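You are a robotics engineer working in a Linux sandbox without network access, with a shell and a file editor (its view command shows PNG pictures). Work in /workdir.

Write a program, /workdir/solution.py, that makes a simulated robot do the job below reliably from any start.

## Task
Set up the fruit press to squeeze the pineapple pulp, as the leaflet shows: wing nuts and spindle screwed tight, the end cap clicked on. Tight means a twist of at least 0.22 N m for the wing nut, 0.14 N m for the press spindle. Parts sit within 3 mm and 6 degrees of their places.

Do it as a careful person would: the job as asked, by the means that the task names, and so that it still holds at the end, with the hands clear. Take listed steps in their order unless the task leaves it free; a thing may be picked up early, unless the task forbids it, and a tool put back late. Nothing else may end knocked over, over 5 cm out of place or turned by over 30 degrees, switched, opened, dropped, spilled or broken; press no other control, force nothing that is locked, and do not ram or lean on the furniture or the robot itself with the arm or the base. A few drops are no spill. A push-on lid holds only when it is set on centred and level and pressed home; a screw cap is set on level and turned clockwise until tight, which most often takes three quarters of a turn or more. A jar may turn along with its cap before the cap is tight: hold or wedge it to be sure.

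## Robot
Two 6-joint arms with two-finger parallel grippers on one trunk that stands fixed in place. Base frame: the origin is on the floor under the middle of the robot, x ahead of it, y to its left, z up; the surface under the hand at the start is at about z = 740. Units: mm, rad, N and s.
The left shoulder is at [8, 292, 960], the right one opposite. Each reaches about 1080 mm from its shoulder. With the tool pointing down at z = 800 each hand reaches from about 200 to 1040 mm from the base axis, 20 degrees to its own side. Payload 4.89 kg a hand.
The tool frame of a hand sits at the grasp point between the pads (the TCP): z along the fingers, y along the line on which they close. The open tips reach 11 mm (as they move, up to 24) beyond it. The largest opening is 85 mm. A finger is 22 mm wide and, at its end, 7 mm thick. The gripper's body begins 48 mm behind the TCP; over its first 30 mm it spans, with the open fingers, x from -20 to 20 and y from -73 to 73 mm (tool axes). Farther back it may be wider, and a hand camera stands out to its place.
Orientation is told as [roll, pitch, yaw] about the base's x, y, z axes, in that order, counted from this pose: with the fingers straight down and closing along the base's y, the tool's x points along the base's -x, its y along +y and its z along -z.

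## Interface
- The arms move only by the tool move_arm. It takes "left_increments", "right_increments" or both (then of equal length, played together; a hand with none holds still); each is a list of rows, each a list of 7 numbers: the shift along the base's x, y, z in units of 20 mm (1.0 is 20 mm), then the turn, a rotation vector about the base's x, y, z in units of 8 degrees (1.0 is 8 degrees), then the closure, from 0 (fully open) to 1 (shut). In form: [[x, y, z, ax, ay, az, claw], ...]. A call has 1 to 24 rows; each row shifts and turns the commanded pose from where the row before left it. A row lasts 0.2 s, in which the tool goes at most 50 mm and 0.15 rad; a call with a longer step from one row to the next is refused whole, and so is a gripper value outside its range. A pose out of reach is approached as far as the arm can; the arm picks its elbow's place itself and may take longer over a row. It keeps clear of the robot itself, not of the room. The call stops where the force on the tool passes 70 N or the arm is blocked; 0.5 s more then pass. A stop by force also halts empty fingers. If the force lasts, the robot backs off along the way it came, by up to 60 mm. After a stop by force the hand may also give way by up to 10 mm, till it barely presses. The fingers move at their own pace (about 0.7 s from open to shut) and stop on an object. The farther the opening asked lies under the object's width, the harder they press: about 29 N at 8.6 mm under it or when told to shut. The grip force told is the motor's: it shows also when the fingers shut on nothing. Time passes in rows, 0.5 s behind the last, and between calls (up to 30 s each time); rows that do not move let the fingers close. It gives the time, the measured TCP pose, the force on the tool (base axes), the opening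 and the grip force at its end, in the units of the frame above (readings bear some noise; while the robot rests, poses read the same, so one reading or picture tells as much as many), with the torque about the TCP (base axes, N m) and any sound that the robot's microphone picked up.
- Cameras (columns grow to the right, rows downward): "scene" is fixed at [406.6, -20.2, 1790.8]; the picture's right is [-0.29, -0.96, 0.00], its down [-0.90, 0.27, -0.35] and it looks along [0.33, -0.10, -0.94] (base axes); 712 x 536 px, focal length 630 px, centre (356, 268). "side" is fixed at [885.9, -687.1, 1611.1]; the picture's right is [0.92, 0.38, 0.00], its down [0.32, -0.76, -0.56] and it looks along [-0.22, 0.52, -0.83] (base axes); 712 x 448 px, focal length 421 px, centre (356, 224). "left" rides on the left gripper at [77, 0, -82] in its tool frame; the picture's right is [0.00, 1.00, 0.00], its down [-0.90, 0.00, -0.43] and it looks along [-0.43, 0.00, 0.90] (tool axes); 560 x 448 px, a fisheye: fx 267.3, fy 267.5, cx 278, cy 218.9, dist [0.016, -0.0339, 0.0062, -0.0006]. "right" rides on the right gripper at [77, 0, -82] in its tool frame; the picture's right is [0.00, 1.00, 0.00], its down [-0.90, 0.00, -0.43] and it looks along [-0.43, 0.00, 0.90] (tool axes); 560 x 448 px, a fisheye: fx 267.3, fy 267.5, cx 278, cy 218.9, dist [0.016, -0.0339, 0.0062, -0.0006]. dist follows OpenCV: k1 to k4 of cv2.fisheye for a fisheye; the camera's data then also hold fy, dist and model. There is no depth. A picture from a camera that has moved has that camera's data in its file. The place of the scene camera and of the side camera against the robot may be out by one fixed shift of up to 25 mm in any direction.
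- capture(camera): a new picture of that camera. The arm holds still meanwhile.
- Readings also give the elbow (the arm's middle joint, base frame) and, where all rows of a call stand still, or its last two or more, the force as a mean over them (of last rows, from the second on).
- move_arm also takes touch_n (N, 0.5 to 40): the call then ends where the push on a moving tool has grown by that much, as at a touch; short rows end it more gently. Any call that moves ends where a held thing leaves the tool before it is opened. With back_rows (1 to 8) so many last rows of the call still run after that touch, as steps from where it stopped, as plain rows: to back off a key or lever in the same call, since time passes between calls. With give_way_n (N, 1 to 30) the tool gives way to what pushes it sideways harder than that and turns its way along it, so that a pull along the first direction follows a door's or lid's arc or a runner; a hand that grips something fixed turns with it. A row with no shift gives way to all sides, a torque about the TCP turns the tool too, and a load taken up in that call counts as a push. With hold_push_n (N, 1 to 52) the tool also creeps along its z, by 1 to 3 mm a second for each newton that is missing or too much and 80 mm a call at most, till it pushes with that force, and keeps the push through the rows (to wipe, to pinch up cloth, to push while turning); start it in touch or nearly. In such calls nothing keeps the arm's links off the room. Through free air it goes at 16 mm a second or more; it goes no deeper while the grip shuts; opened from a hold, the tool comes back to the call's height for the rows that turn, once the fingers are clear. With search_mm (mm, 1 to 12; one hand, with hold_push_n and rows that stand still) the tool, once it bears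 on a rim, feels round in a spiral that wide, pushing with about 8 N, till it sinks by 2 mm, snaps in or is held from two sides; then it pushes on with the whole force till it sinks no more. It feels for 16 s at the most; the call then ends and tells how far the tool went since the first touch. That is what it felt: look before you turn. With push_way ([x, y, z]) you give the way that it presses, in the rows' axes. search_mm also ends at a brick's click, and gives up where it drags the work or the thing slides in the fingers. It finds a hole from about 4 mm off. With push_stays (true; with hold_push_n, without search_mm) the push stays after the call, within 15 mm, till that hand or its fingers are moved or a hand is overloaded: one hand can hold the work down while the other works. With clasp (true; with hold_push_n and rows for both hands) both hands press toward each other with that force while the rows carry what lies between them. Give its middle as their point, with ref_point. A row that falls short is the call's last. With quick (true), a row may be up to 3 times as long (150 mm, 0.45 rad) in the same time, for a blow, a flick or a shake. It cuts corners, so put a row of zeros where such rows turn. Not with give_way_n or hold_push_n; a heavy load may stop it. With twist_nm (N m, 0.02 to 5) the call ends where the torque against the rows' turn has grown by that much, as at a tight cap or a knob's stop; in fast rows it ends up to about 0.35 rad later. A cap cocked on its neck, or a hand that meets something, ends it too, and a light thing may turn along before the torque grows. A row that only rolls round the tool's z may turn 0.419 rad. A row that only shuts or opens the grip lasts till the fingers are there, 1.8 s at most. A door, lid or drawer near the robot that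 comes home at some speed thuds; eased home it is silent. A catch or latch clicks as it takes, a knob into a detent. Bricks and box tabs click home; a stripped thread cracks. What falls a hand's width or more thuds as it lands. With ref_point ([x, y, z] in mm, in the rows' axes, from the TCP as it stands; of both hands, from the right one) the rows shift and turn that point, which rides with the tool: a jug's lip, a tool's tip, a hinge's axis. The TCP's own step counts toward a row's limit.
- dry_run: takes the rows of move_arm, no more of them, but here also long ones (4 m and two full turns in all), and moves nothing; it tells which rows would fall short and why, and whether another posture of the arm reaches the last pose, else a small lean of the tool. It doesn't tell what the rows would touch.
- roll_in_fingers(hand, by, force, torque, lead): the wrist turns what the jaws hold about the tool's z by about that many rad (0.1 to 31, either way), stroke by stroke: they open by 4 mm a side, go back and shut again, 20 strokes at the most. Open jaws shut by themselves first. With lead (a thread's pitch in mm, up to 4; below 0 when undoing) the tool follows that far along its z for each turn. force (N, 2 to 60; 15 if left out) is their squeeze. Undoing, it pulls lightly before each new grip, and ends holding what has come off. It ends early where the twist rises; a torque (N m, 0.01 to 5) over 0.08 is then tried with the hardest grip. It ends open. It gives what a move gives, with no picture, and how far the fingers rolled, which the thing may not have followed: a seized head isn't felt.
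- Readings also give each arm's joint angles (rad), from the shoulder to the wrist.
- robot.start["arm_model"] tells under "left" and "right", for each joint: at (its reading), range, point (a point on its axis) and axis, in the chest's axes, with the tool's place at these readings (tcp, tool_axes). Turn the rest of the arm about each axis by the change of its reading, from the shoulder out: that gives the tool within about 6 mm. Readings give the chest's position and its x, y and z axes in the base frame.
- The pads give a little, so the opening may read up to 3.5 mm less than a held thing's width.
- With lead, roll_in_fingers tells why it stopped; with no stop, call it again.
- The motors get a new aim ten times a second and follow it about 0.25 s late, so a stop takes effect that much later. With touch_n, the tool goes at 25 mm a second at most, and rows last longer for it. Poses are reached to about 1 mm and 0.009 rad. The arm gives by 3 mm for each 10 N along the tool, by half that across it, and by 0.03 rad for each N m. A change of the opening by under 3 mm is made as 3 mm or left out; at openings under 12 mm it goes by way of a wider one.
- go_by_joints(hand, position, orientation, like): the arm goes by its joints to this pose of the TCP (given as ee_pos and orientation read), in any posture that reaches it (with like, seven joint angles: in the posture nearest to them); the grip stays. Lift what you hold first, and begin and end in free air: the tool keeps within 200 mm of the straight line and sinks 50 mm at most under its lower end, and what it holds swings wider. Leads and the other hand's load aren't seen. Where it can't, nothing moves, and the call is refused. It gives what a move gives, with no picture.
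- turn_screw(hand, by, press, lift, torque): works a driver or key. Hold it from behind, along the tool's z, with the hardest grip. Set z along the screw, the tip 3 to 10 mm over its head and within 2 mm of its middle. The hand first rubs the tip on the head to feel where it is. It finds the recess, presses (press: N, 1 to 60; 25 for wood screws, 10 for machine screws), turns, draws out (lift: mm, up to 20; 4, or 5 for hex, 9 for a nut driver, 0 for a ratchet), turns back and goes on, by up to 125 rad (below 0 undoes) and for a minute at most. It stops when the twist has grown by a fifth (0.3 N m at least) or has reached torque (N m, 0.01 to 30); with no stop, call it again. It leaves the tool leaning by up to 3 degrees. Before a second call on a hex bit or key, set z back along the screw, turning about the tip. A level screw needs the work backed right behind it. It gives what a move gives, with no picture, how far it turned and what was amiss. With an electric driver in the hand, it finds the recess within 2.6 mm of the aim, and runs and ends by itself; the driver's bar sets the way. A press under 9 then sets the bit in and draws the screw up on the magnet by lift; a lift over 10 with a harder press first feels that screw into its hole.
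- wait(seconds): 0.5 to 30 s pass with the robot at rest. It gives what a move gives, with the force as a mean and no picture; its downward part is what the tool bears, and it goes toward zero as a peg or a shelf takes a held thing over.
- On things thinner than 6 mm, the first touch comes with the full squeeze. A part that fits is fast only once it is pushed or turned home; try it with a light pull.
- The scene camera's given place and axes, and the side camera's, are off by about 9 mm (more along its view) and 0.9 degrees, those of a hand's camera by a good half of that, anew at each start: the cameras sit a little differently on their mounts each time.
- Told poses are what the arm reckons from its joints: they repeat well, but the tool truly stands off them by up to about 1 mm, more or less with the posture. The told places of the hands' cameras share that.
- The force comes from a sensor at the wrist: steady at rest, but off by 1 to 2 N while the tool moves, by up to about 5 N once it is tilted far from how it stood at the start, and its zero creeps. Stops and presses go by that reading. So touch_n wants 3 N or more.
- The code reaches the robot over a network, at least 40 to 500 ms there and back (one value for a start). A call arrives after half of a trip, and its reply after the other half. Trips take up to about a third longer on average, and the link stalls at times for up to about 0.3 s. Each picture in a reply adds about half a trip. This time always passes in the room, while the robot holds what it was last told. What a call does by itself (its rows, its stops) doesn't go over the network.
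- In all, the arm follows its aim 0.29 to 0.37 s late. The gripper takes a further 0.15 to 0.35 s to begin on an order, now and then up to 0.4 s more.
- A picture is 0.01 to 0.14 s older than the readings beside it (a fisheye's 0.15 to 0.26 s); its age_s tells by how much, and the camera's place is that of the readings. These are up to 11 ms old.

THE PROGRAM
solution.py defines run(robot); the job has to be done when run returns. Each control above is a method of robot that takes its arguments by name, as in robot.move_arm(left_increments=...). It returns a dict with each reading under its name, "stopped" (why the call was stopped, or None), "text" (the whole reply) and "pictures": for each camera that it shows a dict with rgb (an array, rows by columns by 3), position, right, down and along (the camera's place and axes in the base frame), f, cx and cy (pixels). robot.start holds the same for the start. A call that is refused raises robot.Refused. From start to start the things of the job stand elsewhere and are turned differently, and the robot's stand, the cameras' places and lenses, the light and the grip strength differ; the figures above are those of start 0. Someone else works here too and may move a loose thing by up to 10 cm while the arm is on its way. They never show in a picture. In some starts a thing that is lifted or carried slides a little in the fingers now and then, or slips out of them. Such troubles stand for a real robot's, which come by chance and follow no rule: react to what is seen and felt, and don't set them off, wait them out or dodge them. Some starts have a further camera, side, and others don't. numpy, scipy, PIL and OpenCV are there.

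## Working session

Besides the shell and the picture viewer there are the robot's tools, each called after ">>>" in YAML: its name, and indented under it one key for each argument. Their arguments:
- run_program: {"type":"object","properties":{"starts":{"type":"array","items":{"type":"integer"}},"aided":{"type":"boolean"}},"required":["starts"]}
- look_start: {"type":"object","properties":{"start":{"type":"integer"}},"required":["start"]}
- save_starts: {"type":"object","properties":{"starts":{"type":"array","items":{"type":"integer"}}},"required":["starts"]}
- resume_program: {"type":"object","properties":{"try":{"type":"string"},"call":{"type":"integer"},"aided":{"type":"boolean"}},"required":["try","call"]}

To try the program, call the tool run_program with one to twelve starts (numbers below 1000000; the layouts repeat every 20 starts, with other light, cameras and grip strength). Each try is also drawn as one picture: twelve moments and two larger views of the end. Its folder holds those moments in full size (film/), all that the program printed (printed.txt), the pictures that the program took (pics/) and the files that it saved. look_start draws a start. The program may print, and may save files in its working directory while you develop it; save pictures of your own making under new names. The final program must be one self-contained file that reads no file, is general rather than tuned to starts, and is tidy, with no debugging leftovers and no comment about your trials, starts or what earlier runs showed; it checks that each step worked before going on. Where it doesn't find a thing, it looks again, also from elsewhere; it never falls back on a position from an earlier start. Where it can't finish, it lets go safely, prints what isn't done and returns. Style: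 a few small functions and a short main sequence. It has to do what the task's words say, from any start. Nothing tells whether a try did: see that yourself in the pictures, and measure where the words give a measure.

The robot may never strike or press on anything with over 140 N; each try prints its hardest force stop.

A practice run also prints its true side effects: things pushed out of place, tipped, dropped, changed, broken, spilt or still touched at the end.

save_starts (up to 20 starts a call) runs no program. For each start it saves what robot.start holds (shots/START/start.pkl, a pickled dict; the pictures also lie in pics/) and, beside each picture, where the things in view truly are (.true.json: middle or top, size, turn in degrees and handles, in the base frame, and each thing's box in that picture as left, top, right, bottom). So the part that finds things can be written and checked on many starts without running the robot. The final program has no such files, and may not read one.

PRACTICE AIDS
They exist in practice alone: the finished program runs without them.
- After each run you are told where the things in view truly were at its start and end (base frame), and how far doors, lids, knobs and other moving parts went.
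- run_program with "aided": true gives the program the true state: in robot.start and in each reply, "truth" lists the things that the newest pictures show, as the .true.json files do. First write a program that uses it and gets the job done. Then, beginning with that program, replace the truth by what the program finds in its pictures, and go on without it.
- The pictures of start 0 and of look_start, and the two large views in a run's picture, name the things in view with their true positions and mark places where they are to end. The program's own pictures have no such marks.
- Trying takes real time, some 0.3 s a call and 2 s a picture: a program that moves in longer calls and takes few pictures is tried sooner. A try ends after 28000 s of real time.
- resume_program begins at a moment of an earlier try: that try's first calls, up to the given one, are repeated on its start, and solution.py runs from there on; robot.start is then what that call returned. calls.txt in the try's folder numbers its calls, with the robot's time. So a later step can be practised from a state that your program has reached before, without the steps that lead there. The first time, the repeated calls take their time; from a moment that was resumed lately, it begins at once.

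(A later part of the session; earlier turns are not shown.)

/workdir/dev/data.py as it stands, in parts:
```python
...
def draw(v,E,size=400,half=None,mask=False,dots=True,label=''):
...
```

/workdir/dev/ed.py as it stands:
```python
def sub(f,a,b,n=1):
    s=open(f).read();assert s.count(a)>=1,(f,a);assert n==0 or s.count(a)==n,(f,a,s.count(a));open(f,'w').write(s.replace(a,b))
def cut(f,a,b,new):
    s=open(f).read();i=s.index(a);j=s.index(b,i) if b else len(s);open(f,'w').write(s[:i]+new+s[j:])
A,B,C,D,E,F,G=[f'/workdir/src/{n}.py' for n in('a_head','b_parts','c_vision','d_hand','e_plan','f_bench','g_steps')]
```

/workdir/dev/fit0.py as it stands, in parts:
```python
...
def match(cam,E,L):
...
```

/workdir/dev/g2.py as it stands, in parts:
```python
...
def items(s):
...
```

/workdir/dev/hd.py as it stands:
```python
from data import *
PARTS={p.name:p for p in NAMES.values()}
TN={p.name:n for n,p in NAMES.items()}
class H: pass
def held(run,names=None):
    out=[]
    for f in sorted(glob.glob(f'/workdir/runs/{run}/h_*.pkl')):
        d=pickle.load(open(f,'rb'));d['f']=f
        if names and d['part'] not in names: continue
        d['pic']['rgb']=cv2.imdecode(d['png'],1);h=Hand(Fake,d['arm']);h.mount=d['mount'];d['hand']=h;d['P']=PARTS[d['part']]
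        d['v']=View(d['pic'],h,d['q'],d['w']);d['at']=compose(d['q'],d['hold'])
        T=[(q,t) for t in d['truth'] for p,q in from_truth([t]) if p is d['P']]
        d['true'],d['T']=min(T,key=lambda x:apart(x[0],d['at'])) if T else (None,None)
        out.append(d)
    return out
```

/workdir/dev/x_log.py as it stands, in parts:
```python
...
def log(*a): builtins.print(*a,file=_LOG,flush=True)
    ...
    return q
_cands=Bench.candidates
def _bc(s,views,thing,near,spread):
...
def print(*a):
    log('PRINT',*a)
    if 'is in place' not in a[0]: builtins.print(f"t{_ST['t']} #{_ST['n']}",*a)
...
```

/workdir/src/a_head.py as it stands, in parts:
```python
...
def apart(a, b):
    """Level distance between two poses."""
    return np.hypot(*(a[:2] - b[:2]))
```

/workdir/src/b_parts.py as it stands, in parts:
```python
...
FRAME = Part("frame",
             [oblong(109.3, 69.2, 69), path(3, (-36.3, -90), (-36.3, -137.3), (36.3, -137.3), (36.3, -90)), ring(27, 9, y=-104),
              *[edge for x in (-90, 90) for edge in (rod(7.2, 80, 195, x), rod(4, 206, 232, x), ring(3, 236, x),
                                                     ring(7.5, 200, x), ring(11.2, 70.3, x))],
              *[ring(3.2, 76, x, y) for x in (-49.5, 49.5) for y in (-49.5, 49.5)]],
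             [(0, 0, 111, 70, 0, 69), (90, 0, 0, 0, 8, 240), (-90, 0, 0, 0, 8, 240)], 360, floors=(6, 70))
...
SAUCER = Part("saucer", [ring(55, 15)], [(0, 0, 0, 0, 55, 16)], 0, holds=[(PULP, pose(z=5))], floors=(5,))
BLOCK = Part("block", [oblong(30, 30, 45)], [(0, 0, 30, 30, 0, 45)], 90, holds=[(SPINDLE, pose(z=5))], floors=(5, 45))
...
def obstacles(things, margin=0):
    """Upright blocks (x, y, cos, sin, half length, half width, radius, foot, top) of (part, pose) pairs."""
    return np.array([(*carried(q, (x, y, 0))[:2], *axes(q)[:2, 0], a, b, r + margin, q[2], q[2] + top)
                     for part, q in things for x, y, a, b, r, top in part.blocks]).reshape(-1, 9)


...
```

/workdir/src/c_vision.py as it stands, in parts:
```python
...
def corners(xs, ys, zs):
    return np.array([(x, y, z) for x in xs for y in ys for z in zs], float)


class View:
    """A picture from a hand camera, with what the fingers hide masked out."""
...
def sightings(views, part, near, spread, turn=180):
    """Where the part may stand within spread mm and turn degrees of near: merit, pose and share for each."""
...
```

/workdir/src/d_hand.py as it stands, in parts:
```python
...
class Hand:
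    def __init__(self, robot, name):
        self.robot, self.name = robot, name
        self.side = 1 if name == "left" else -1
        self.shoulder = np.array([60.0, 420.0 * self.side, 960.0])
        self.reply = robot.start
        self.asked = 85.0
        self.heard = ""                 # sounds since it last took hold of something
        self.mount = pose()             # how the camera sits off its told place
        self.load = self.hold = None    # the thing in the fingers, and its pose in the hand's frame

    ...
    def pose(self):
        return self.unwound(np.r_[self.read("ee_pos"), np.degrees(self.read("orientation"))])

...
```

```bash
cd /workdir; for r in runs/017_start*; do echo "== $r"; grep -h "^RESULT\|^TROUBLE\|^NOSPOT\|Traceback" $r/log.txt | cut -c1-210 | sed -e 's/RESULT //' -e 's/the fingers//g' -e "s/'the /'/g"; done
```

```text
== runs/017_start32
glass  tilt86 None ['glass is not to be seen']
NOSPOT
pulp 0 tilt0 ok tilt0 []
sleeve  tilt90 okilt180 []
TROUBLE the right hand did not arrive (out of reach)
washer  tilt27 ok tilt0 []
wing nut 0 tilt0 ok tilt0 []
TROUBLE the spindle is not where it was
spindle 0 tilt0 ok tilt0 []
wheel  tilt15 ok tilt0 ['wheel has slipped out of ']
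cap  tilt86 oktilt86 []
== runs/017_start33
glass  tilt87 ok tilt0 []
NOSPOT
pulp 0 tilt0 ok tilt0 []
sleeve  tilt90 okilt180 []
crossbar 0 tilt6 ok tilt0 []
washer  tilt31 ok tilt0 []
NOSPOT
spindle  tilt82 ok tilt0 []
wheel  tilt13 ok tilt0 []
cap  ok []
== runs/017_start35
glass  tilt86 None ['right hand did not arrive (stopped in row 24 (right hand', 'right hand did not arrive (stopped in row 24 (right hand', 'glass is not to be seen']
NOSPOT
pulp 0 tilt0 ok tilt0 []
sleeve  tilt90 None ['left hand did not arrive (out of reach)', 'sleeve has slipped out of ', 'left hand did not arrive (out of reach)']
crossbar  tilt33 None ['crossbar cannot be reached as it lies']
washer  tilt28 oktilt27 [' missed the washer']
wing nut 0 tilt0 ok tilt0 []
TROUBLE the spindle is not where it was
spindle 0 tilt0 ok tilt0 ['spindle is not where it was']
wheel  tilt25 ok tilt0 []
cap tilt180 okilt180 []
== runs/017_start37
glass  tilt86 None ['glass is not to be seen']
NOSPOT
pulp  tilt23 ok tilt0 []
sleeve  tilt90 None ['sleeve is not to be seen']
crossbar 0 tilt6 ok tilt0 ['crossbar has slipped out of ']
washer  tilt27 None ['right hand did not arrive (out of reach)', 'right hand did not arrive (out of reach)', 'right hand did not arrive (out of reach)']
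wing nut 0 tilt0 ok tilt0 []
TROUBLE the spindle is not where it was
spindle 0 tilt0 ok tilt0 []
wheel  tilt16 ok tilt0 []
cap  ok []
== runs/017_start40
TROUBLE the glass is not where it was
glass 0 tilt0 ok tilt0 []
NOSPOT
pulp 0 tilt0 ok tilt0 []
sleeve  tilt90 ok tilt0 []
crossbar  tilt32 None ['crossbar cannot be reached as it lies']
washer  tilt24 ok tilt0 []
wing nut 0 tilt0 ok tilt0 []
NOSPOT
wheel  tilt41 ok tilt0 []
cap  ok []
== runs/017_start43
NOSPOT
NOSPOT
pulp 0 tilt0 ok tilt0 []
sleeve  tilt90 ok []
crossbar  ok []
washer  ok []
NOSPOT
NOSPOT
wheel  ok []
cap  ok []
```

```bash
cd /workdir; for s in 32 35 37; do grep -B3 -m1 "TROUBLE the spindle" runs/017_start$s/log.txt | cut -c1-220; done; echo; grep -h -B2 "did not arrive" runs/017_start3[257]/log.txt | grep -v "^--" | cut -c1-250
```

```text
#363 t1228.1 R 17r d[203.5 -21.4 -146.4] a[0.3 -0.0 -87.5] -> [794.3 -303.4 892.7][0.0 0.1 1.7] F[0.0 0.6 0.6] M[-0.08 0.01 -0.01] w48.3 g0.1
#364 capture right
   locate spindle in 1 spread 8 shares [0.23 0.22] NONE  TRUE[798.0 -288.0 745.0 -92.0] top857.0 tilt0
TROUBLE the spindle is not where it was
#519 t1861.5 R 13r d[164.2 -32.2 -147.2] a[0.1 -0.2 55.6] -> [733.5 -185.4 892.7][-0.1 0.0 4.8] F[-0.1 0.1 -1.2] M[-0.01 0.03 0.04] w48.1 g0.2 stops so far: 2, the hardest at 70 N
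#520 capture right
   locate spindle in 1 spread 8 shares [0.43 0.43] NONE  TRUE[733.0 -185.0 745.0 -70.0] top857.0 tilt0
TROUBLE the spindle is not where it was
#535 t1965.8 R 16r d[118.5 175.8 -147.3] a[-0.1 -0.1 -75.3] -> [741.1 -279.5 893.6][0.0 0.1 -4.3] F[0.1 -0.3 0.1] M[0.05 0.04 -0.02] w47.9 g0.0
#536 capture right
   locate spindle in 1 spread 8 shares [0.43 0.43] NONE  TRUE[741.0 -279.0 745.0 -94.0] top857.0 tilt0
TROUBLE the spindle is not where it was

#265 t921.8 R 24r d[125.7 41.2 100.0] a[-0.2 0.2 163.5] -> [779.8 -402.5 911.1][-0.2 -0.2 60.3] F[0.0 0.4 -4.3] M[-0.08 0.01 -0.01] w32.1 g26.0
#266 t924.8 R 11r d[29.9 9.8 -90.8] a[-0.1 -0.1 38.9] -> [811.5 -393.6 830.1][-0.5 0.4 99.6] F[-0.1 -2.2 16.4] M[-0.04 0.11 0.11] w32.1 g25.8
TROUBLE the right hand did not arrive (out of reach)
#75 t271.6 R 24r d[72.1 -4.1 167.2] a[0.0 0.0 -124.9] -> [806.5 -168.3 1040.2][-0.4 0.0 5.3] F[-0.7 1.1 -1.3] M[-0.18 -0.11 -0.02] w85.1 g0.0
#76 t277.1 R 24r d[76.8 -1.0 -193.0] a[0.0 -0.0 -117.1] -> [882.9 -169.1 862.7][1.8 0.4 -112.3] F[-1.7 -0.1 0.9] M[-0.01 -0.06 -0.03] w85.7 g0.0 stops so far: 1, the hardest at 70 N stopped in row 24 (right hand): the force on the tool passed its lim
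WHY the right hand did not arrive (stopped in row 24 (right hand): the force on the tool passed its limit at 70 N (the readings are from after the stop); the commanded pose is now the measured one)
#96 t370.5 R 24r d[13.7 -85.1 186.0] a[-0.0 0.0 -125.5] -> [845.3 -102.8 1040.0][0.2 0.0 13.3] F[-0.1 1.1 -1.6] M[-0.16 -0.01 -0.01] w85.1 g0.0 stops so far: 1, the hardest at 70 N
#97 t376.1 R 24r d[45.0 -71.9 -187.0] a[0.0 0.0 -125.5] -> [889.6 -174.6 871.6][0.3 0.0 -112.3] F[-2.5 1.1 1.7] M[-0.22 -0.15 -0.02] w85.7 g0.0 stops so far: 2, the hardest at 70 N stopped in row 24 (right hand): the force on the tool passed its limi
WHY the right hand did not arrive (stopped in row 24 (right hand): the force on the tool passed its limit at 70 N (the readings are from after the stop); the commanded pose is now the measured one)
#210 t834.9 R 2r d[0.0 0.0 0.0] a[0.0 0.0 0.0] -> [430.1 -479.8 1078.9][0.1 0.2 0.0] F[0.3 0.7 -0.8] M[-0.09 0.05 0.01] w85.1 g0.0 stops so far: 2, the hardest at 70 N
#211 t835.8 R 1r d[0.0 0.0 0.0] a[0.0 0.0 0.0] -> [430.1 -479.8 1078.9][0.1 0.2 0.0] F[0.5 0.2 -0.7] M[-0.04 0.07 0.00] w85.1 g0.0 stops so far: 2, the hardest at 70 N
RESULT glass  tilt86 None ['the right hand did not arrive (stopped in row 24 (right hand', 'the right hand did not arrive (stopped in row 24 (right hand', 'the glass is not to be seen']
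#280 t1018.0 L 24r d[6.7 20.8 83.6] a[0.6 36.7 -148.8] -> [854.2 449.5 959.5][-0.2 -59.4 73.7] F[0.5 -2.3 -1.1] M[0.24 0.02 0.22] w85.1 g0.2 stops so far: 2, the hardest at 70 N
#281 t1019.9 L 6r d[1.3 4.2 0.0] a[9.8 -0.0 -29.8] -> [855.7 453.6 960.1][13.1 -67.2 32.2] F[1.6 -2.6 -0.8] M[0.13 -0.03 0.44] w85.1 g0.1 stops so far: 2, the hardest at 70 N
WHY the left hand did not arrive (out of reach)
#338 t1253.8 R 1r d[0.0 0.0 0.0] a[0.0 0.0 0.0] -> [430.1 -479.8 1078.9][0.1 0.2 0.0] F[0.1 0.8 -1.6] M[-0.13 0.05 0.01] w85.1 g0.0 stops so far: 2, the hardest at 70 N
#339 t1255.5 L 23r d[-37.8 -69.8 0.6] a[-2.1 -14.9 -166.5] -> [860.3 424.8 1037.3][-7.0 15.9 21.4] F[0.4 1.2 -1.0] M[-0.14 0.08 0.06] w85.1 g0.0 stops so far: 2, the hardest at 70 N
WHY the left hand did not arrive (out of reach)
#346 t1263.2 R 2r d[0.0 0.0 0.0] a[0.0 0.0 0.0] -> [430.1 -479.8 1078.9][0.1 0.2 0.0] F[0.0 0.2 -1.1] M[-0.05 0.02 0.02] w85.1 g0.0 stops so far: 2, the hardest at 70 N
#347 t1264.1 R 1r d[0.0 0.0 0.0] a[0.0 0.0 0.0] -> [430.1 -479.8 1078.9][0.1 0.2 0.0] F[0.3 0.7 -1.5] M[-0.12 0.07 0.02] w85.1 g0.1 stops so far: 2, the hardest at 70 N
RESULT sleeve  tilt90 None ['the left hand did not arrive (out of reach)', 'the sleeve has slipped out of the fingers', 'the left hand did not arrive (out of reach)']
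#455 t1703.4 R 24r d[-35.2 -21.9 1.0] a[31.9 -19.6 -117.1] -> [455.2 -311.9 933.6][-2.5 -44.4 3.4] F[-2.6 1.0 -2.2] M[-0.12 -0.51 -0.12] w38.4 g0.1
#456 t1704.4 R 6r d[0.0 0.0 -106.0] a[0.0 0.0 0.0] -> [455.6 -312.1 914.2][-2.5 -44.4 3.4] F[-2.4 1.4 -2.0] M[-0.15 -0.47 -0.15] w38.4 g0.0
WHY the right hand did not arrive (out of reach)
== washer at [474 -311 753 66 72 -112]: right grasp[-3.2 18.2 18.6 0.0 48.0 100.0] yaw -149
#461 t1716.7 R 21r d[1.8 -16.1 -218.3] a[63.7 13.6 -8.2] -> [457.4 -328.8 924.8][64.6 -11.9 -36.1] F[-3.8 -1.5 -0.8] M[0.17 -0.34 -0.21] w38.4 g0.1
WHY the right hand did not arrive (out of reach)
== washer at [474 -311 753 66 72 -112]: right grasp[-3.2 18.2 18.6 0.0 48.0 100.0] yaw -149
#466 t1725.6 R 8r d[-0.4 0.1 -218.0] a[0.0 0.0 0.0] -> [457.4 -328.4 925.1][64.6 -11.8 -35.8] F[-3.6 -1.1 -0.8] M[0.15 -0.33 -0.24] w38.4 g0.0
WHY the right hand did not arrive (out of reach)
#473 t1735.7 R 2r d[0.0 0.0 0.0] a[0.0 0.0 0.0] -> [456.5 -328.5 1040.0][64.6 -11.8 -35.9] F[-3.5 -1.2 -1.6] M[0.22 -0.39 -0.24] w85.3 g0.1
#474 t1736.7 R 1r d[0.0 0.0 0.0] a[0.0 0.0 0.0] -> [456.5 -328.5 1040.0][64.6 -11.8 -35.9] F[-3.3 -1.6 -1.8] M[0.27 -0.40 -0.17] w85.3 g0.1
RESULT washer  tilt27 None ['the right hand did not arrive (out of reach)', 'the right hand did not arrive (out of reach)', 'the right hand did not arrive (out of reach)']
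```

```bash
cd /workdir; grep -h "candidates\|^SPOILED\|^==" runs/017_start3[27]/log.txt | sed -e 's/   candidates/ C/' -e 's/ spread//' -e 's/0\.\([0-9][0-9]\)/.\1/g' -e 's/\.0\b//g' | cut -c1-190 | awk '!/^==/ || /grasp\[[^ ]* [^ ]* [^ ]* [^ ]* -?[1-9]/'
```

```text
SPOILED glass  TRUE[528 -168 727 152] top804 tilt86
 C glass 140 70s .90/.57[527 -169 765]t85 .85/.41[529 -167 771]t87 .82/.41[530 -170 765]t85 .65/.36[528 -169 768]t95  TRUE[528 -168 727 152] top804 tilt86
 C glass 22 49s .80/.48[528 -169 765]t85 .64/.34[527 -169 761]t90 .55/.27[529 -167 767]t87 .48/.25[528 -170 767]t97  TRUE[528 -168 727 152] top804 tilt86
 C glass 22 32s .46/.30[629 -111 769]t96 .41/.25[629 -108 769]t97 .31/.18[633 -109 768]t71 .29/.11[647 -105 765]t0  TRUE[528 -168 727 152] top804 tilt86
 C glass 22 39s .61/.44[480 -274 763]t74 .57/.39[481 -271 765]t72 .50/.37[483 -271 775]t104 .42/.29[488 -272 770]t91  TRUE[528 -168 727 152] top804 tilt86
 C glass 22 39s .51/.42[533 -273 763]t90 .50/.39[489 -270 777]t68 .44/.35[535 -269 769]t95 .42/.34[496 -266 784]t71  TRUE[528 -168 727 152] top804 tilt86
 C glass (350, 620) 87s .88/.60[623 380 814]t101 .76/.48[813 573 771]t94 .61/.33[648 -452 766]t105 .61/.33[659 -440 762]t107  TRUE[528 -168 727 152] top804 tilt86
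 C glass 22 20s .52/.43[614 351 768]t104 .51/.40[609 371 764]t101 .38/.29[602 359 766]t89 .35/.26[601 359 774]t90  TRUE[528 -168 727 152] top804 tilt86
 C glass 22 16s .62/.36[807 575 766]t88 .59/.36[807 575 766]t89 .57/.34[825 573 767]t94 .53/.32[814 575 765]t92  TRUE[528 -168 727 152] top804 tilt86
 C glass 22 32s .54/.32[654 -466 777]t68 .42/.19[650 -470 779]t105 .37/.20[645 -473 770]t95 .36/.19[663 -432 773]t80  TRUE[528 -168 727 152] top804 tilt86
 C glass 22 21s .46/.31[944 -431 770]t73 .46/.30[914 -448 771]t97 .38/.23[930 -447 772]t86 .35/.21[934 -449 766]t87  TRUE[528 -168 727 152] top804 tilt86
SPOILED pulp  TRUE[543 -27 740 71] top776 tilt0
 C pulp 140 24s 1.56/.92[544 -27 760]t4 1.53/.88[543 -26 761]t12 1.51/.89[543 -26 761]t12 1.50/.88[543 -26 761]t12  TRUE[543 -27 740 71] top776 tilt0
 C pulp 22 22s 1.41/.82[544 -27 758]t3 1.41/.81[544 -27 759]t5 1.39/.80[544 -27 759]t5 1.39/.80[544 -27 758]t3  TRUE[543 -27 740 71] top776 tilt0
SPOILED sleeve  TRUE[730 238 732 -52] top826 tilt90
 C sleeve 140 17s 1.14/.84[731 238 780]t90 .74/.43[728 238 779]t81 .68/.39[727 234 791]t74 .67/.35[728 238 786]t86  TRUE[730 238 732 -52] top826 tilt90
 C sleeve 22 20s .93/.67[731 238 780]t90 .80/.56[731 238 780]t90 .55/.30[726 240 782]t86 .54/.30[726 247 786]t98  TRUE[730 238 732 -52] top826 tilt90
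== sleeve at [703 217 780 -90 18 -53]: left grasp[-0 -0.1 59.1 0 -48 60] yaw 300
SPOILED washer  TRUE[509 -269 747 12] top764 tilt27
 C washer 140 31s 1.50/.90[508 -268 755]t30 1.50/.91[508 -268 755]t30 1.49/.90[508 -268 755]t30 1.49/.81[508 -268 750]t0  TRUE[509 -269 747 12] top764 tilt27
 C washer 22 16s 1.52/.89[508 -268 755]t29 1.52/.88[508 -268 755]t29 1.51/.90[508 -268 755]t29 1.50/.88[508 -268 755]t29  TRUE[509 -269 747 12] top764 tilt27
SPOILED wing nut  TRUE[590 -283 740 -91] top761 tilt0
 C wing nut 140 56s 1.00/.64[590 -282 750]t0 .93/.66[590 -282 749]t2 .92/.66[590 -282 749]t0 .91/.66[590 -282 749]t0  TRUE[590 -283 740 -91] top761 tilt0
 C wing nut 22 20s 1.10/.68[590 -282 750]t0 .97/.68[590 -282 750]t1 .96/.67[590 -282 750]t2 .93/.67[590 -282 750]t1  TRUE[590 -283 740 -91] top761 tilt0
SPOILED spindle  TRUE[798 -288 745 -92] top857 tilt0
 C spindle 140 71s 1.13/.74[795 -285 802]t7 1.13/.73[795 -286 802]t7 1.10/.71[796 -285 801]t6 1.07/.71[796 -285 801]t7  TRUE[798 -288 745 -92] top857 tilt0
 C spindle 22 59s 1.05/.67[797 -287 799]t2 1.05/.61[798 -288 801]t0 1.03/.66[797 -287 799]t1 1.02/.66[797 -287 799]t3  TRUE[798 -288 745 -92] top857 tilt0
SPOILED wheel  TRUE[676 -322 736 -33] top782 tilt15
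 C wheel 140 24s .98/.51[630 -422 785]t80 .95/.53[619 -451 789]t98 .94/.49[619 -455 794]t97 .93/.30[676 -322 764]t0  TRUE[676 -322 736 -33] top782 tilt15
 C wheel 22 36s .96/.46[628 -437 788]t81 .86/.44[632 -405 794]t95 .81/.34[619 -444 788]t93 .71/.32[633 -408 786]t95  TRUE[676 -322 736 -33] top782 tilt15
 C wheel 22 16s .89/.41[627 -428 784]t85 .83/.45[630 -432 784]t79 .80/.37[618 -462 785]t99 .79/.32[616 -463 785]t94  TRUE[676 -322 736 -33] top782 tilt15
 C wheel 22 17s 1.48/.85[676 -321 759]t14 1.46/.85[676 -321 759]t14 1.42/.86[676 -321 759]t14 1.41/.84[676 -321 759]t14  TRUE[676 -322 736 -33] top782 tilt15
 C wheel 140 18s 1.49/.90[677 -313 757]t14 1.49/.91[677 -313 759]t15 1.46/.80[677 -315 756]t0 1.46/.80[677 -315 753]t0  TRUE[677 -314 737 -27] top780 tilt14
 C wheel 22 15s 1.43/.83[677 -314 759]t13 1.43/.83[677 -314 759]t13 1.40/.82[677 -314 759]t13 1.39/.82[677 -314 759]t13  TRUE[677 -314 737 -27] top780 tilt14
SPOILED cap  TRUE[562 -510 736 -20] top765 tilt86
 C cap 140 21s 1.21/.73[562 -508 747]t78 1.16/.63[562 -510 750]t0 1.14/.65[561 -509 756]t10 1.12/.63[561 -509 756]t11  TRUE[562 -510 736 -20] top765 tilt86
 C cap 22 15s 1.10/.66[562 -510 748]t5 1.07/.61[562 -510 750]t3 1.07/.57[562 -510 750]t0 1.04/.58[562 -510 750]t39  TRUE[562 -510 736 -20] top765 tilt86
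SPOILED glass  TRUE[572 63 728 -69] top803 tilt86
 C glass 140 61s .85/.57[572 63 763]t86 .84/.50[572 61 772]t89 .81/.46[573 67 767]t86 .65/.35[572 62 771]t0  TRUE[572 63 728 -69] top803 tilt86
 C glass 22 48s .74/.48[572 63 765]t86 .54/.32[574 61 764]t88 .53/.32[570 64 765]t86 .52/.31[572 61 771]t93  TRUE[572 63 728 -69] top803 tilt86
 C glass 22 44s .45/.27[539 176 765]t0 .44/.29[539 185 769]t36 .42/.29[539 183 772]t64 .39/.24[530 189 770]t69  TRUE[572 63 728 -69] top803 tilt86
 C glass 22 42s .40/.26[556 -95 766]t86 .39/.25[556 -92 775]t88 .38/.29[556 -87 767]t97 .33/.26[524 -77 765]t0  TRUE[572 63 728 -69] top803 tilt86
 C glass 22 27s .39/.20[643 -23 770]t17 .36/.16[649 -35 765]t0 .36/.19[645 -23 771]t18 .35/.22[645 -42 776]t94  TRUE[572 63 728 -69] top803 tilt86
 C glass (350, 620) 89s .63/.34[654 -403 770]t76 .62/.32[653 -404 768]t76 .60/.35[854 -271 776]t78 .60/.32[651 -425 778]t103  TRUE[572 63 728 -69] top803 tilt86
 C glass 22 27s .62/.34[648 -413 771]t102 .59/.34[653 -418 770]t75 .55/.31[652 -417 768]t79 .51/.25[652 -412 780]t104  TRUE[572 63 728 -69] top803 tilt86
 C glass 22 34s .47/.31[857 -287 768]t105 .46/.26[857 -274 766]t76 .41/.24[873 -282 774]t77 .38/.22[855 -280 772]t80  TRUE[572 63 728 -69] top803 tilt86
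 C glass 22 35s .54/.28[649 -414 772]t103 .54/.30[649 -410 776]t101 .53/.30[657 -413 770]t69 .48/.25[656 -405 776]t70  TRUE[572 63 728 -69] top803 tilt86
 C glass 22 15s .32/.21[939 -290 772]t104 .32/.25[941 -274 767]t69 .29/.21[939 -276 765]t79 .27/.21[941 -277 771]t100  TRUE[572 63 728 -69] top803 tilt86
SPOILED pulp  TRUE[544 264 733 16] top797 tilt23
 C pulp 140 30s 1.46/1.00[544 263 764]t45 1.39/.92[544 262 765]t9 1.37/.89[544 262 765]t9 1.36/.89[544 262 765]t9  TRUE[544 264 733 16] top797 tilt23
 C pulp 22 19s 1.24/.80[544 264 763]t21 1.24/.80[544 264 763]t21 1.23/.79[544 264 764]t21 1.20/.76[544 264 763]t19  TRUE[544 264 733 16] top797 tilt23
SPOILED sleeve  TRUE[851 -64 732 -179] top826 tilt90
 C sleeve 140 17s .70/.39[850 -65 780]t72 .66/.35[847 -65 778]t81 .62/.31[858 -65 785]t81 .56/.24[857 -64 789]t82  TRUE[851 -64 732 -179] top826 tilt90
 C sleeve 22 27s .54/.27[843 -65 782]t82 .54/.28[853 -64 782]t84 .53/.27[853 -65 781]t93 .52/.25[842 -65 780]t92  TRUE[851 -64 732 -179] top826 tilt90
 C sleeve 22 32s .55/.28[847 -64 782]t93 .54/.28[846 -65 780]t89 .53/.28[851 -64 783]t90 .51/.27[842 -64 785]t82  TRUE[851 -64 732 -179] top826 tilt90
 C sleeve 22 27s .47/.28[724 -104 783]t95 .47/.29[723 -103 789]t98 .42/.28[721 -104 782]t88 .33/.24[723 -103 783]t3  TRUE[851 -64 732 -179] top826 tilt90
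 C sleeve 22 22s .61/.36[815 -63 782]t96 .61/.35[815 -61 784]t98 .52/.24[817 -66 781]t91 .51/.30[837 -64 788]t24  TRUE[851 -64 732 -179] top826 tilt90
 C sleeve (350, 620) 108s 1.05/.76[766 366 864]t105 .89/.61[910 -548 865]t80 .88/.52[879 -515 786]t105 .67/.44[849 -66 781]t10  TRUE[851 -64 732 -179] top826 tilt90
 C sleeve 22 27s .63/.47[763 346 789]t106 .58/.42[767 345 785]t105 .37/.31[788 346 783]t100 .35/.30[784 346 781]t91  TRUE[851 -64 732 -179] top826 tilt90
 C sleeve 22 34s .56/.43[925 -557 858]t81 .46/.29[891 -542 786]t83 .38/.23[927 -539 849]t0 .37/.26[888 -537 783]t87  TRUE[851 -64 732 -179] top826 tilt90
 C sleeve 22 20s .55/.31[881 -515 785]t102 .54/.34[881 -514 780]t104 .43/.22[877 -510 789]t72 .39/.25[865 -530 787]t61  TRUE[851 -64 732 -179] top826 tilt90
 C sleeve 22 29s .55/.32[841 -62 782]t91 .53/.33[834 -62 784]t98 .50/.30[842 -62 782]t82 .48/.27[841 -62 781]t95  TRUE[851 -64 732 -179] top826 tilt90
SPOILED crossbar  TRUE[719 -406 740 -51] top788 tilt6
 C crossbar 140 28s 1.30/.91[719 -407 763]t6 1.30/.91[719 -407 763]t6 1.29/.91[719 -407 763]t6 1.24/.91[719 -407 763]t6  TRUE[719 -406 740 -51] top788 tilt6
 C crossbar 22 35s 1.32/.91[719 -407 764]t6 1.32/.91[719 -407 764]t6 1.30/.91[719 -407 764]t6 1.23/.91[719 -407 764]t6  TRUE[719 -406 740 -51] top788 tilt6
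 C crossbar 140 18s 1.68/.88[683 -436 752]t0 1.50/.90[683 -437 751]t2 1.50/.89[683 -437 751]t2 1.49/.90[683 -437 751]t2  TRUE[684 -436 740 -60] top764 tilt0
 C crossbar 22 20s 1.74/.91[683 -436 752]t0 1.61/.92[683 -436 752]t1 1.61/.92[683 -436 752]t1 1.58/.92[683 -436 752]t1  TRUE[684 -436 740 -60] top764 tilt0
SPOILED washer  TRUE[490 -290 747 -79] top764 tilt27
 C washer 140 20s 1.12/.61[446 -202 752]t101 1.10/.58[449 -263 745]t81 1.07/.53[449 -195 752]t91 1.07/.69[490 -289 756]t35  TRUE[490 -290 747 -79] top764 tilt27
 C washer 22 14s 1.08/.57[446 -217 750]t99 1.07/.56[446 -211 751]t99 1.05/.52[450 -216 749]t81 1.03/.53[450 -214 748]t81  TRUE[490 -290 747 -79] top764 tilt27
 C washer 22 15s 1.14/.61[445 -281 746]t98 1.11/.61[445 -278 747]t98 1.10/.55[449 -277 748]t82 1.08/.55[449 -280 747]t82  TRUE[490 -290 747 -79] top764 tilt27
 C washer 22 14s 1.16/.66[472 -311 754]t83 1.10/.60[471 -294 750]t84 1.06/.68[490 -290 754]t31 1.04/.66[490 -290 754]t32  TRUE[490 -290 747 -79] top764 tilt27
== washer at [474 -311 753 66 72 -112]: right grasp[-13.7 3.7 20.2 0 38 165] yaw 138
== washer at [474 -311 753 66 72 -112]: right grasp[-3.2 18.2 18.6 0 48 100] yaw -149
== washer at [474 -311 753 66 72 -112]: right grasp[-3.2 18.2 18.6 0 48 100] yaw -149
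SPOILED wing nut  TRUE[623 -456 740 -109] top761 tilt0
 C wing nut 140 24s .98/.62[622 -456 750]t0 .92/.59[614 -454 755]t93 .87/.54[623 -456 758]t0 .85/.62[659 -574 974]t90  TRUE[623 -456 740 -109] top761 tilt0
 C wing nut 22 17s 1.01/.61[622 -456 750]t0 .93/.64[622 -456 752]t4 .91/.64[622 -456 751]t3 .89/.63[622 -456 751]t3  TRUE[623 -456 740 -109] top761 tilt0
 C wing nut 22 15s .46/.28[640 -565 982]t0 .46/.36[642 -570 981]t18 .41/.25[672 -563 982]t0 .40/.28[641 -554 980]t86  TRUE[623 -456 740 -109] top761 tilt0
 C wing nut 22 15s .38/.27[673 -581 981]t84 .38/.21[668 -592 982]t0 .37/.28[666 -588 983]t5 .36/.22[678 -598 982]t0  TRUE[623 -456 740 -109] top761 tilt0
 C wing nut 22 15s .74/.53[636 -409 745]t95 .73/.43[644 -422 750]t0 .69/.53[636 -409 746]t96 .67/.38[644 -423 758]t0  TRUE[623 -456 740 -109] top761 tilt0
SPOILED spindle  TRUE[741 -279 745 -94] top857 tilt0
 C spindle 140 40s 1.37/.90[740 -280 804]t0 1.35/.89[740 -280 802]t0 1.31/.84[740 -280 801]t0 1.28/.88[739 -279 803]t3  TRUE[741 -279 745 -94] top857 tilt0
 C spindle 22 24s 1.21/.80[740 -280 801]t0 1.15/.79[740 -280 802]t1 1.15/.78[741 -280 802]t1 1.12/.79[740 -280 801]t1  TRUE[741 -279 745 -94] top857 tilt0
SPOILED wheel  TRUE[750 -539 739 -57] top782 tilt16
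 C wheel 140 12s .96/.54[856 -440 782]t98 .95/.50[853 -435 788]t80 .88/.52[857 -456 786]t101 .82/.45[685 -514 785]t94  TRUE[750 -539 739 -57] top782 tilt16
 C wheel 22 18s .76/.36[856 -421 784]t103 .73/.32[856 -426 784]t76 .67/.33[855 -425 784]t103 .67/.34[856 -429 783]t77  TRUE[750 -539 739 -57] top782 tilt16
 C wheel 22 17s .73/.39[683 -523 784]t87 .70/.36[699 -521 785]t85 .69/.32[682 -521 787]t93 .68/.31[683 -518 788]t95  TRUE[750 -539 739 -57] top782 tilt16
 C wheel 22 17s 1.29/.70[750 -540 759]t15 1.28/.70[750 -540 759]t15 1.26/.68[750 -540 758]t15 1.24/.69[750 -540 758]t15  TRUE[750 -539 739 -57] top782 tilt16
SPOILED cap 
 C cap 140 17s 1.52/.73[595 -575 758]t0 1.48/.69[595 -575 750]t0 1.41/.72[595 -575 753]t3 1.41/.71[595 -575 753]t3 
 C cap 22 16s 1.46/.68[595 -575 750]t0 1.45/.73[595 -575 754]t2 1.44/.72[595 -575 754]t2 1.44/.72[595 -575 753]t2 
```

```bash
cd /workdir
cat > dev/hv.py <<'E'
from hd import *
import re,sys,collections,sol
from multiprocessing import Pool
ALL=dict(PARTS,saucer=SAUCER,block=BLOCK)
def load(r,n,skip=None):
    d=pickle.load(open(f'{r}/e_{n:03d}.pkl','rb'));h=Hand(Fake,d['arm']);h.mount=d['mount'];d['pic']['rgb']=cv2.imdecode(d['png'],1)
    v=View(d['pic'],h,d['q'],d['w']);v.T=[(ALL[t[0]],t[1]) for t in d['things']];v.blocks=obstacles(v.T);v.truth=d['truth'];v.n=n;return v
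def one(r):
    cv2.setNumThreads(1);caps=[];out=[]
    for l in open(r+'/log.txt'):
        if m:=re.match(r'#(\d+) capture (left|right)',l): caps.append(int(m[1]))
        if m:=re.match(r'   locate (.*) in (\d) spread (8|10) shares \[(.*?)\] \[(.*?)\] moved\[(.*?)\]',l):
            P=PARTS[m[1]]
            if P is FRAME: continue
            V=[load(r,n) for n in caps[-int(m[2]):]];x,y,z,yaw=map(float,m[5].split());mv=list(map(float,m[6].split()))
            near=pose(x-mv[0],y-mv[1],z,yaw=yaw-mv[2]);_,q,s=max(sightings(V,P,near,int(m[3]),6 if m[3]=='8' else 8),key=lambda s:s[0])
            out.append((P.name,m[3],max(map(float,m[4].split())),s,apart(q,pose(x,y)),r[-2:],caps[-1]))
    return out
if __name__=='__main__':
    R=sum(Pool(2).map(one,sorted(glob.glob(f'/workdir/runs/{sys.argv[1]}_start*'))),[]);D=collections.defaultdict(list)
    for r in R: D[r[1],r[0]].append(r)
    for k,v in sorted(D.items()):
        a=np.array([r[2:5] for r in v]);w=min(v,key=lambda r:r[3]);print(f'{k[0]:2s} {k[1]:9s} n{len(v)} old med {np.median(a[:,0]):.2f} min {a[:,0].min():.2f} | new med {np.median(a[:,1]):.2f} min {a[:,1].min():.2f} ({w[5]}#{w[6]}) shift max {a[:,2].max():.1f}')
E
cd dev; export OMP_NUM_THREADS=1; time python3 hv.py 016; grep -A12 "SPOILED washer" ../runs/017_start35/log.txt >/dev/null; grep -h "candidates washer\|candidates sleeve\|candidates cap\|^== washer\|^== sleeve\|^== cross\|candidates cross" ../runs/017_start35/log.txt | sed -e 's/   candidates/ C/' -e 's/ spread//' -e 's/0\.\([0-9][0-9]\)/.\1/g' -e 's/\.0\b//g' | cut -c1-150
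```

```text
10 cap       n10 old med 0.80 min 0.71 | new med 0.79 min 0.70 (31#483) shift max 0.1
10 crossbar  n12 old med 0.81 min 0.72 | new med 0.81 min 0.72 (26#150) shift max 0.1
10 glass     n12 old med 0.91 min 0.79 | new med 0.80 min 0.69 (30#47) shift max 0.1
10 pan       n12 old med 0.76 min 0.66 | new med 0.77 min 0.67 (25#67) shift max 0.1
10 piston    n12 old med 0.72 min 0.60 | new med 0.72 min 0.60 (31#145) shift max 0.1
10 pulp      n12 old med 0.77 min 0.42 | new med 0.69 min 0.44 (20#90) shift max 0.1
10 sleeve    n12 old med 0.76 min 0.70 | new med 0.76 min 0.69 (22#107) shift max 0.1
10 washer    n22 old med 0.78 min 0.45 | new med 0.78 min 0.45 (22#190) shift max 0.1
10 wheel     n10 old med 0.66 min 0.62 | new med 0.66 min 0.62 (26#444) shift max 0.1
8  cap       n10 old med 1.00 min 0.91 | new med 1.00 min 0.93 (26#446) shift max 0.1
8  crossbar  n12 old med 0.97 min 0.91 | new med 0.97 min 0.93 (25#130) shift max 0.1
8  glass     n12 old med 0.82 min 0.68 | new med 0.78 min 0.63 (31#33) shift max 0.1
8  pan       n13 old med 0.77 min 0.70 | new med 0.76 min 0.71 (27#49) shift max 0.1
8  piston    n12 old med 0.79 min 0.71 | new med 0.79 min 0.72 (25#109) shift max 0.1
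8  pulp      n12 old med 0.85 min 0.63 | new med 0.80 min 0.54 (22#69) shift max 0.2
8  sleeve    n12 old med 0.82 min 0.76 | new med 0.82 min 0.77 (25#89) shift max 0.1
8  spindle   n11 old med 0.81 min 0.73 | new med 0.70 min 0.63 (20#374) shift max 0.1
8  washer    n27 old med 0.81 min 0.49 | new med 0.81 min 0.48 (29#195) shift max 0.2
8  wheel     n13 old med 0.80 min 0.74 | new med 0.80 min 0.73 (23#430) shift max 0.1
8  wing nut  n22 old med 0.80 min 0.58 | new med 0.73 min 0.57 (20#194) shift max 0.3
== sleeve at [853 413 740 0 0 0]: left grasp[0 0 59.1 0 0 15] yaw 347
 C sleeve 140 18s .88/.57[897 488 781]t90 .75/.42[880 488 785]t93 .67/.40[869 486 787]t97 .65/.39[875 418 791]t72  TRUE[876 421 726 -18] top834 tilt90
 C sleeve 22 28s .77/.50[898 488 781]t90 .49/.29[882 489 783]t99 .46/.21[881 488 781]t96 .44/.30[887 477 782]t89  TRUE[876 421 726 -18] top834 tilt90
 C sleeve 22 42s .67/.44[890 492 780]t93 .54/.39[886 471 779]t87 .45/.25[882 486 782]t97 .43/.20[882 487 783]t95  TRUE[876 421 726 -18] top834 tilt90
 C sleeve 22 23s .85/.59[875 421 780]t90 .75/.54[875 421 780]t90 .55/.36[867 431 783]t68 .51/.32[879 424 788]t77  TRUE[876 421 726 -18] top834 tilt90
 C sleeve 22 29s .38/.29[741 347 858]t96 .36/.30[739 381 855]t94 .36/.28[744 355 855]t102 .34/.25[742 358 859]t65  TRUE[876 421 726 -18] top834 tilt90
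== sleeve at [864 388 780 -90 -53 -19]: left grasp[0 -0 59.1 0 -48 135] yaw 240
== crossbar at [656 -440 740 0 0 -6]: right grasp[0 0 26.5 0 0 0] yaw 332
 C crossbar 140 40s 1.38/.87[620 -334 758]t34 1.36/.88[620 -334 758]t34 1.35/.87[620 -334 758]t34 1.34/.87[620 -334 758]t34  TRUE[621 -334 740 117] to
 C crossbar 22 22s 1.40/.87[620 -334 758]t34 1.39/.87[620 -334 758]t34 1.39/.88[620 -334 758]t34 1.38/.87[620 -334 758]t34  TRUE[621 -334 740 117] top
== washer at [510 -158 756 0 0 -99]: right grasp[0 0 23.1 0 0 100] yaw 287
 C washer 140 38s 1.32/.77[508 -146 754]t20 1.27/.73[596 -247 751]t85 1.22/.67[508 -145 755]t20 1.21/.64[508 -144 758]t0  TRUE[508 -145 746 -173] top7
 C washer 22 15s 1.33/.74[508 -145 756]t29 1.33/.67[508 -144 758]t0 1.33/.71[508 -145 756]t21 1.29/.71[508 -145 756]t23  TRUE[508 -145 746 -173] top76
== washer at [507 -146 754 -18 -23 -71]: right grasp[0 0 25.3 0 0 150] yaw 246
 C washer 140 21s 1.30/.74[503 -143 758]t0 1.29/.76[503 -145 754]t22 1.29/.78[503 -143 756]t10 1.28/.74[596 -247 751]t87  TRUE[503 -144 746 -173] top7
 C washer 22 17s 1.33/.73[503 -143 758]t0 1.31/.73[503 -143 756]t10 1.30/.73[503 -143 756]t9 1.29/.75[503 -143 756]t8  TRUE[503 -144 746 -173] top764 
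== washer at [503 -143 756 0 0 -99]: right grasp[0 0 23.1 0 0 100] yaw 287
 C cap 140 18s 1.48/.70[577 -441 758]t0 1.47/.68[577 -442 750]t0 1.40/.71[577 -441 753]t1 1.39/.70[577 -441 753]t0  TRUE[577 -441 740 169] top759 tilt
 C cap 22 14s 1.45/.72[577 -441 754]t2 1.44/.66[577 -441 750]t0 1.44/.71[577 -441 754]t2 1.41/.70[577 -441 753]t1  TRUE[577 -441 740 169] top759 tilt1
real	0m14.004s
user	0m25.447s
sys	0m1.063s
```

```bash
cd /workdir; python3 - <<'E'
import cv2,numpy as np
fs=['runs/017_start35/o_520_spin.jpg','runs/017_start37/o_536_spin.jpg','runs/016_start20/o_374_spin.jpg']
cv2.imwrite('/tmp/m.png',np.hstack([cv2.imread(f) for f in fs]))
E
grep -h "locate spindle in 1" runs/017_start*/log.txt | cut -c1-150
```

```text
   locate spindle in 1 spread 8 shares [0.23 0.22] NONE  TRUE[798.0 -288.0 745.0 -92.0] top857.0 tilt0
   locate spindle in 1 spread 8 shares [0.58 0.50] [798.6 -288.2 743.0 83.8] moved[2.6 -2.2 0.0]  TRUE[798.0 -288.0 745.0 -92.0] top857.0 tilt0
   locate spindle in 1 spread 8 shares [0.70 0.70] [725.4 -211.7 745.0 12.2] moved[-0.7 0.0 0.0]  TRUE[726.0 -211.0 745.0 -78.0] top857.0 tilt0
   locate spindle in 1 spread 8 shares [0.67 0.68] [727.4 -213.4 745.0 12.2] moved[2.0 -1.7 0.0]  TRUE[729.0 -213.0 745.0 162.0] top857.0 tilt0
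   locate spindle in 1 spread 8 shares [0.43 0.43] NONE  TRUE[733.0 -185.0 745.0 -70.0] top857.0 tilt0
   locate spindle in 1 spread 8 shares [0.45 0.44] NONE  TRUE[733.0 -185.0 745.0 -70.0] top857.0 tilt0
   locate spindle in 1 spread 8 shares [0.56 0.58] [733.2 -184.6 745.0 19.9] moved[0.5 0.4 0.0]  TRUE[733.0 -185.0 745.0 -70.0] top857.0 tilt0
   locate spindle in 1 spread 8 shares [0.43 0.43] NONE  TRUE[741.0 -279.0 745.0 -94.0] top857.0 tilt0
   locate spindle in 1 spread 8 shares [0.51 0.51] [740.5 -279.5 745.0 -4.2] moved[0.2 0.4 0.0]  TRUE[741.0 -279.0 745.0 -94.0] top857.0 tilt0
   locate spindle in 1 spread 8 shares [0.69 0.71] [775.3 -323.0 745.0 -22.5] moved[-0.5 -0.3 0.0]  TRUE[775.0 -323.0 745.0 -113.0] top857.0 tilt0
   locate spindle in 1 spread 8 shares [0.73 0.73] [716.6 -363.7 745.0 13.8] moved[-0.0 -0.1 0.0] 
```

View /tmp/m.png

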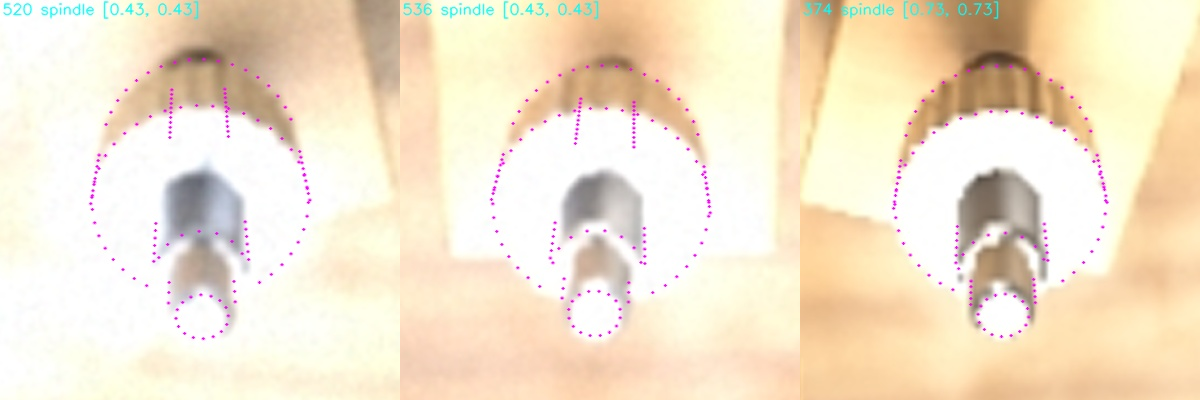

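```bash
cd /workdir/dev; cat > sp.py <<'E'
from hv import *
def cases(run='017'):
    """first seek after each SPOILED: part, truth, high views, close views near the truth"""
    for r in sorted(glob.glob(f'/workdir/runs/{run}_start*')):
        caps=[];cur=None
        for l in open(r+'/log.txt'):
            if m:=re.match(r'#(\d+) capture (left|right)',l): caps.append(int(m[1]))
            if m:=re.match(r'SPOILED (.*?) +(TRUE.*)?$',l.strip()+' '): cur=dict(r=r,part=m[1].strip(),high=None,close=[],id=r[-2:]+m[1][:4])
            if cur and (m:=re.match(r'   candidates .* spread (140|22) ',l)):
                if m[1]=='140' and cur['high']: yield cur;cur=None
                elif m[1]=='140': cur['high']=caps[-3:]
                else: cur['close'].append(caps[-3:])
            if cur and l.startswith(('RESULT','==')):
                if cur['high']: yield cur
                cur=None
def prep(c):
    P=PARTS[c['part']];H=[load(c['r'],n) for n in c['high']];d=pickle.load(open(f"{c['r']}/e_{c['high'][0]:03d}.pkl",'rb'))
    near=next(t[1] for t in d['things'] if t[3] and t[0]==P.name);T=[(ALL[t[0]],t[1]) for t in d['things'] if t[1] is not near]
    tr=[t for v in H for t in v.truth if t['name']==TN[P.name]];tr=min(tr,key=lambda t:apart(np.array(t['centre']),near),default=None)
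    C=[[load(c['r'],n) for n in ns] for ns in c['close']];at=np.array(tr['centre']) if tr else near
    C=min(C,key=lambda V:apart(sum(v.q for v in V)/3,at))
    return P,near,T,tr,H,C
if __name__=='__main__':
    ims=[]
    for c in cases():
        if c['part'] not in sys.argv[1:]: continue
        P,near,T,tr,H,C=prep(c);at=np.array(tr['centre']) if tr else np.r_[(sum(v.q for v in C)/3)[:2],750];r=P.span+5
        E=np.c_[at+corners((-r,r),(-r,r),(0,))*.8,np.tile([1,0,0,0,0,0,0],(4,1))]
        ims.append(np.vstack([draw(v,E,170,dots=False,label=f"{c['id']} {tr and tr['tilt']}") for v in C]))
    cv2.imwrite('/tmp/m.png',np.hstack(ims))
E
python3 sp.py cap glass
```

```text
(no output)
```

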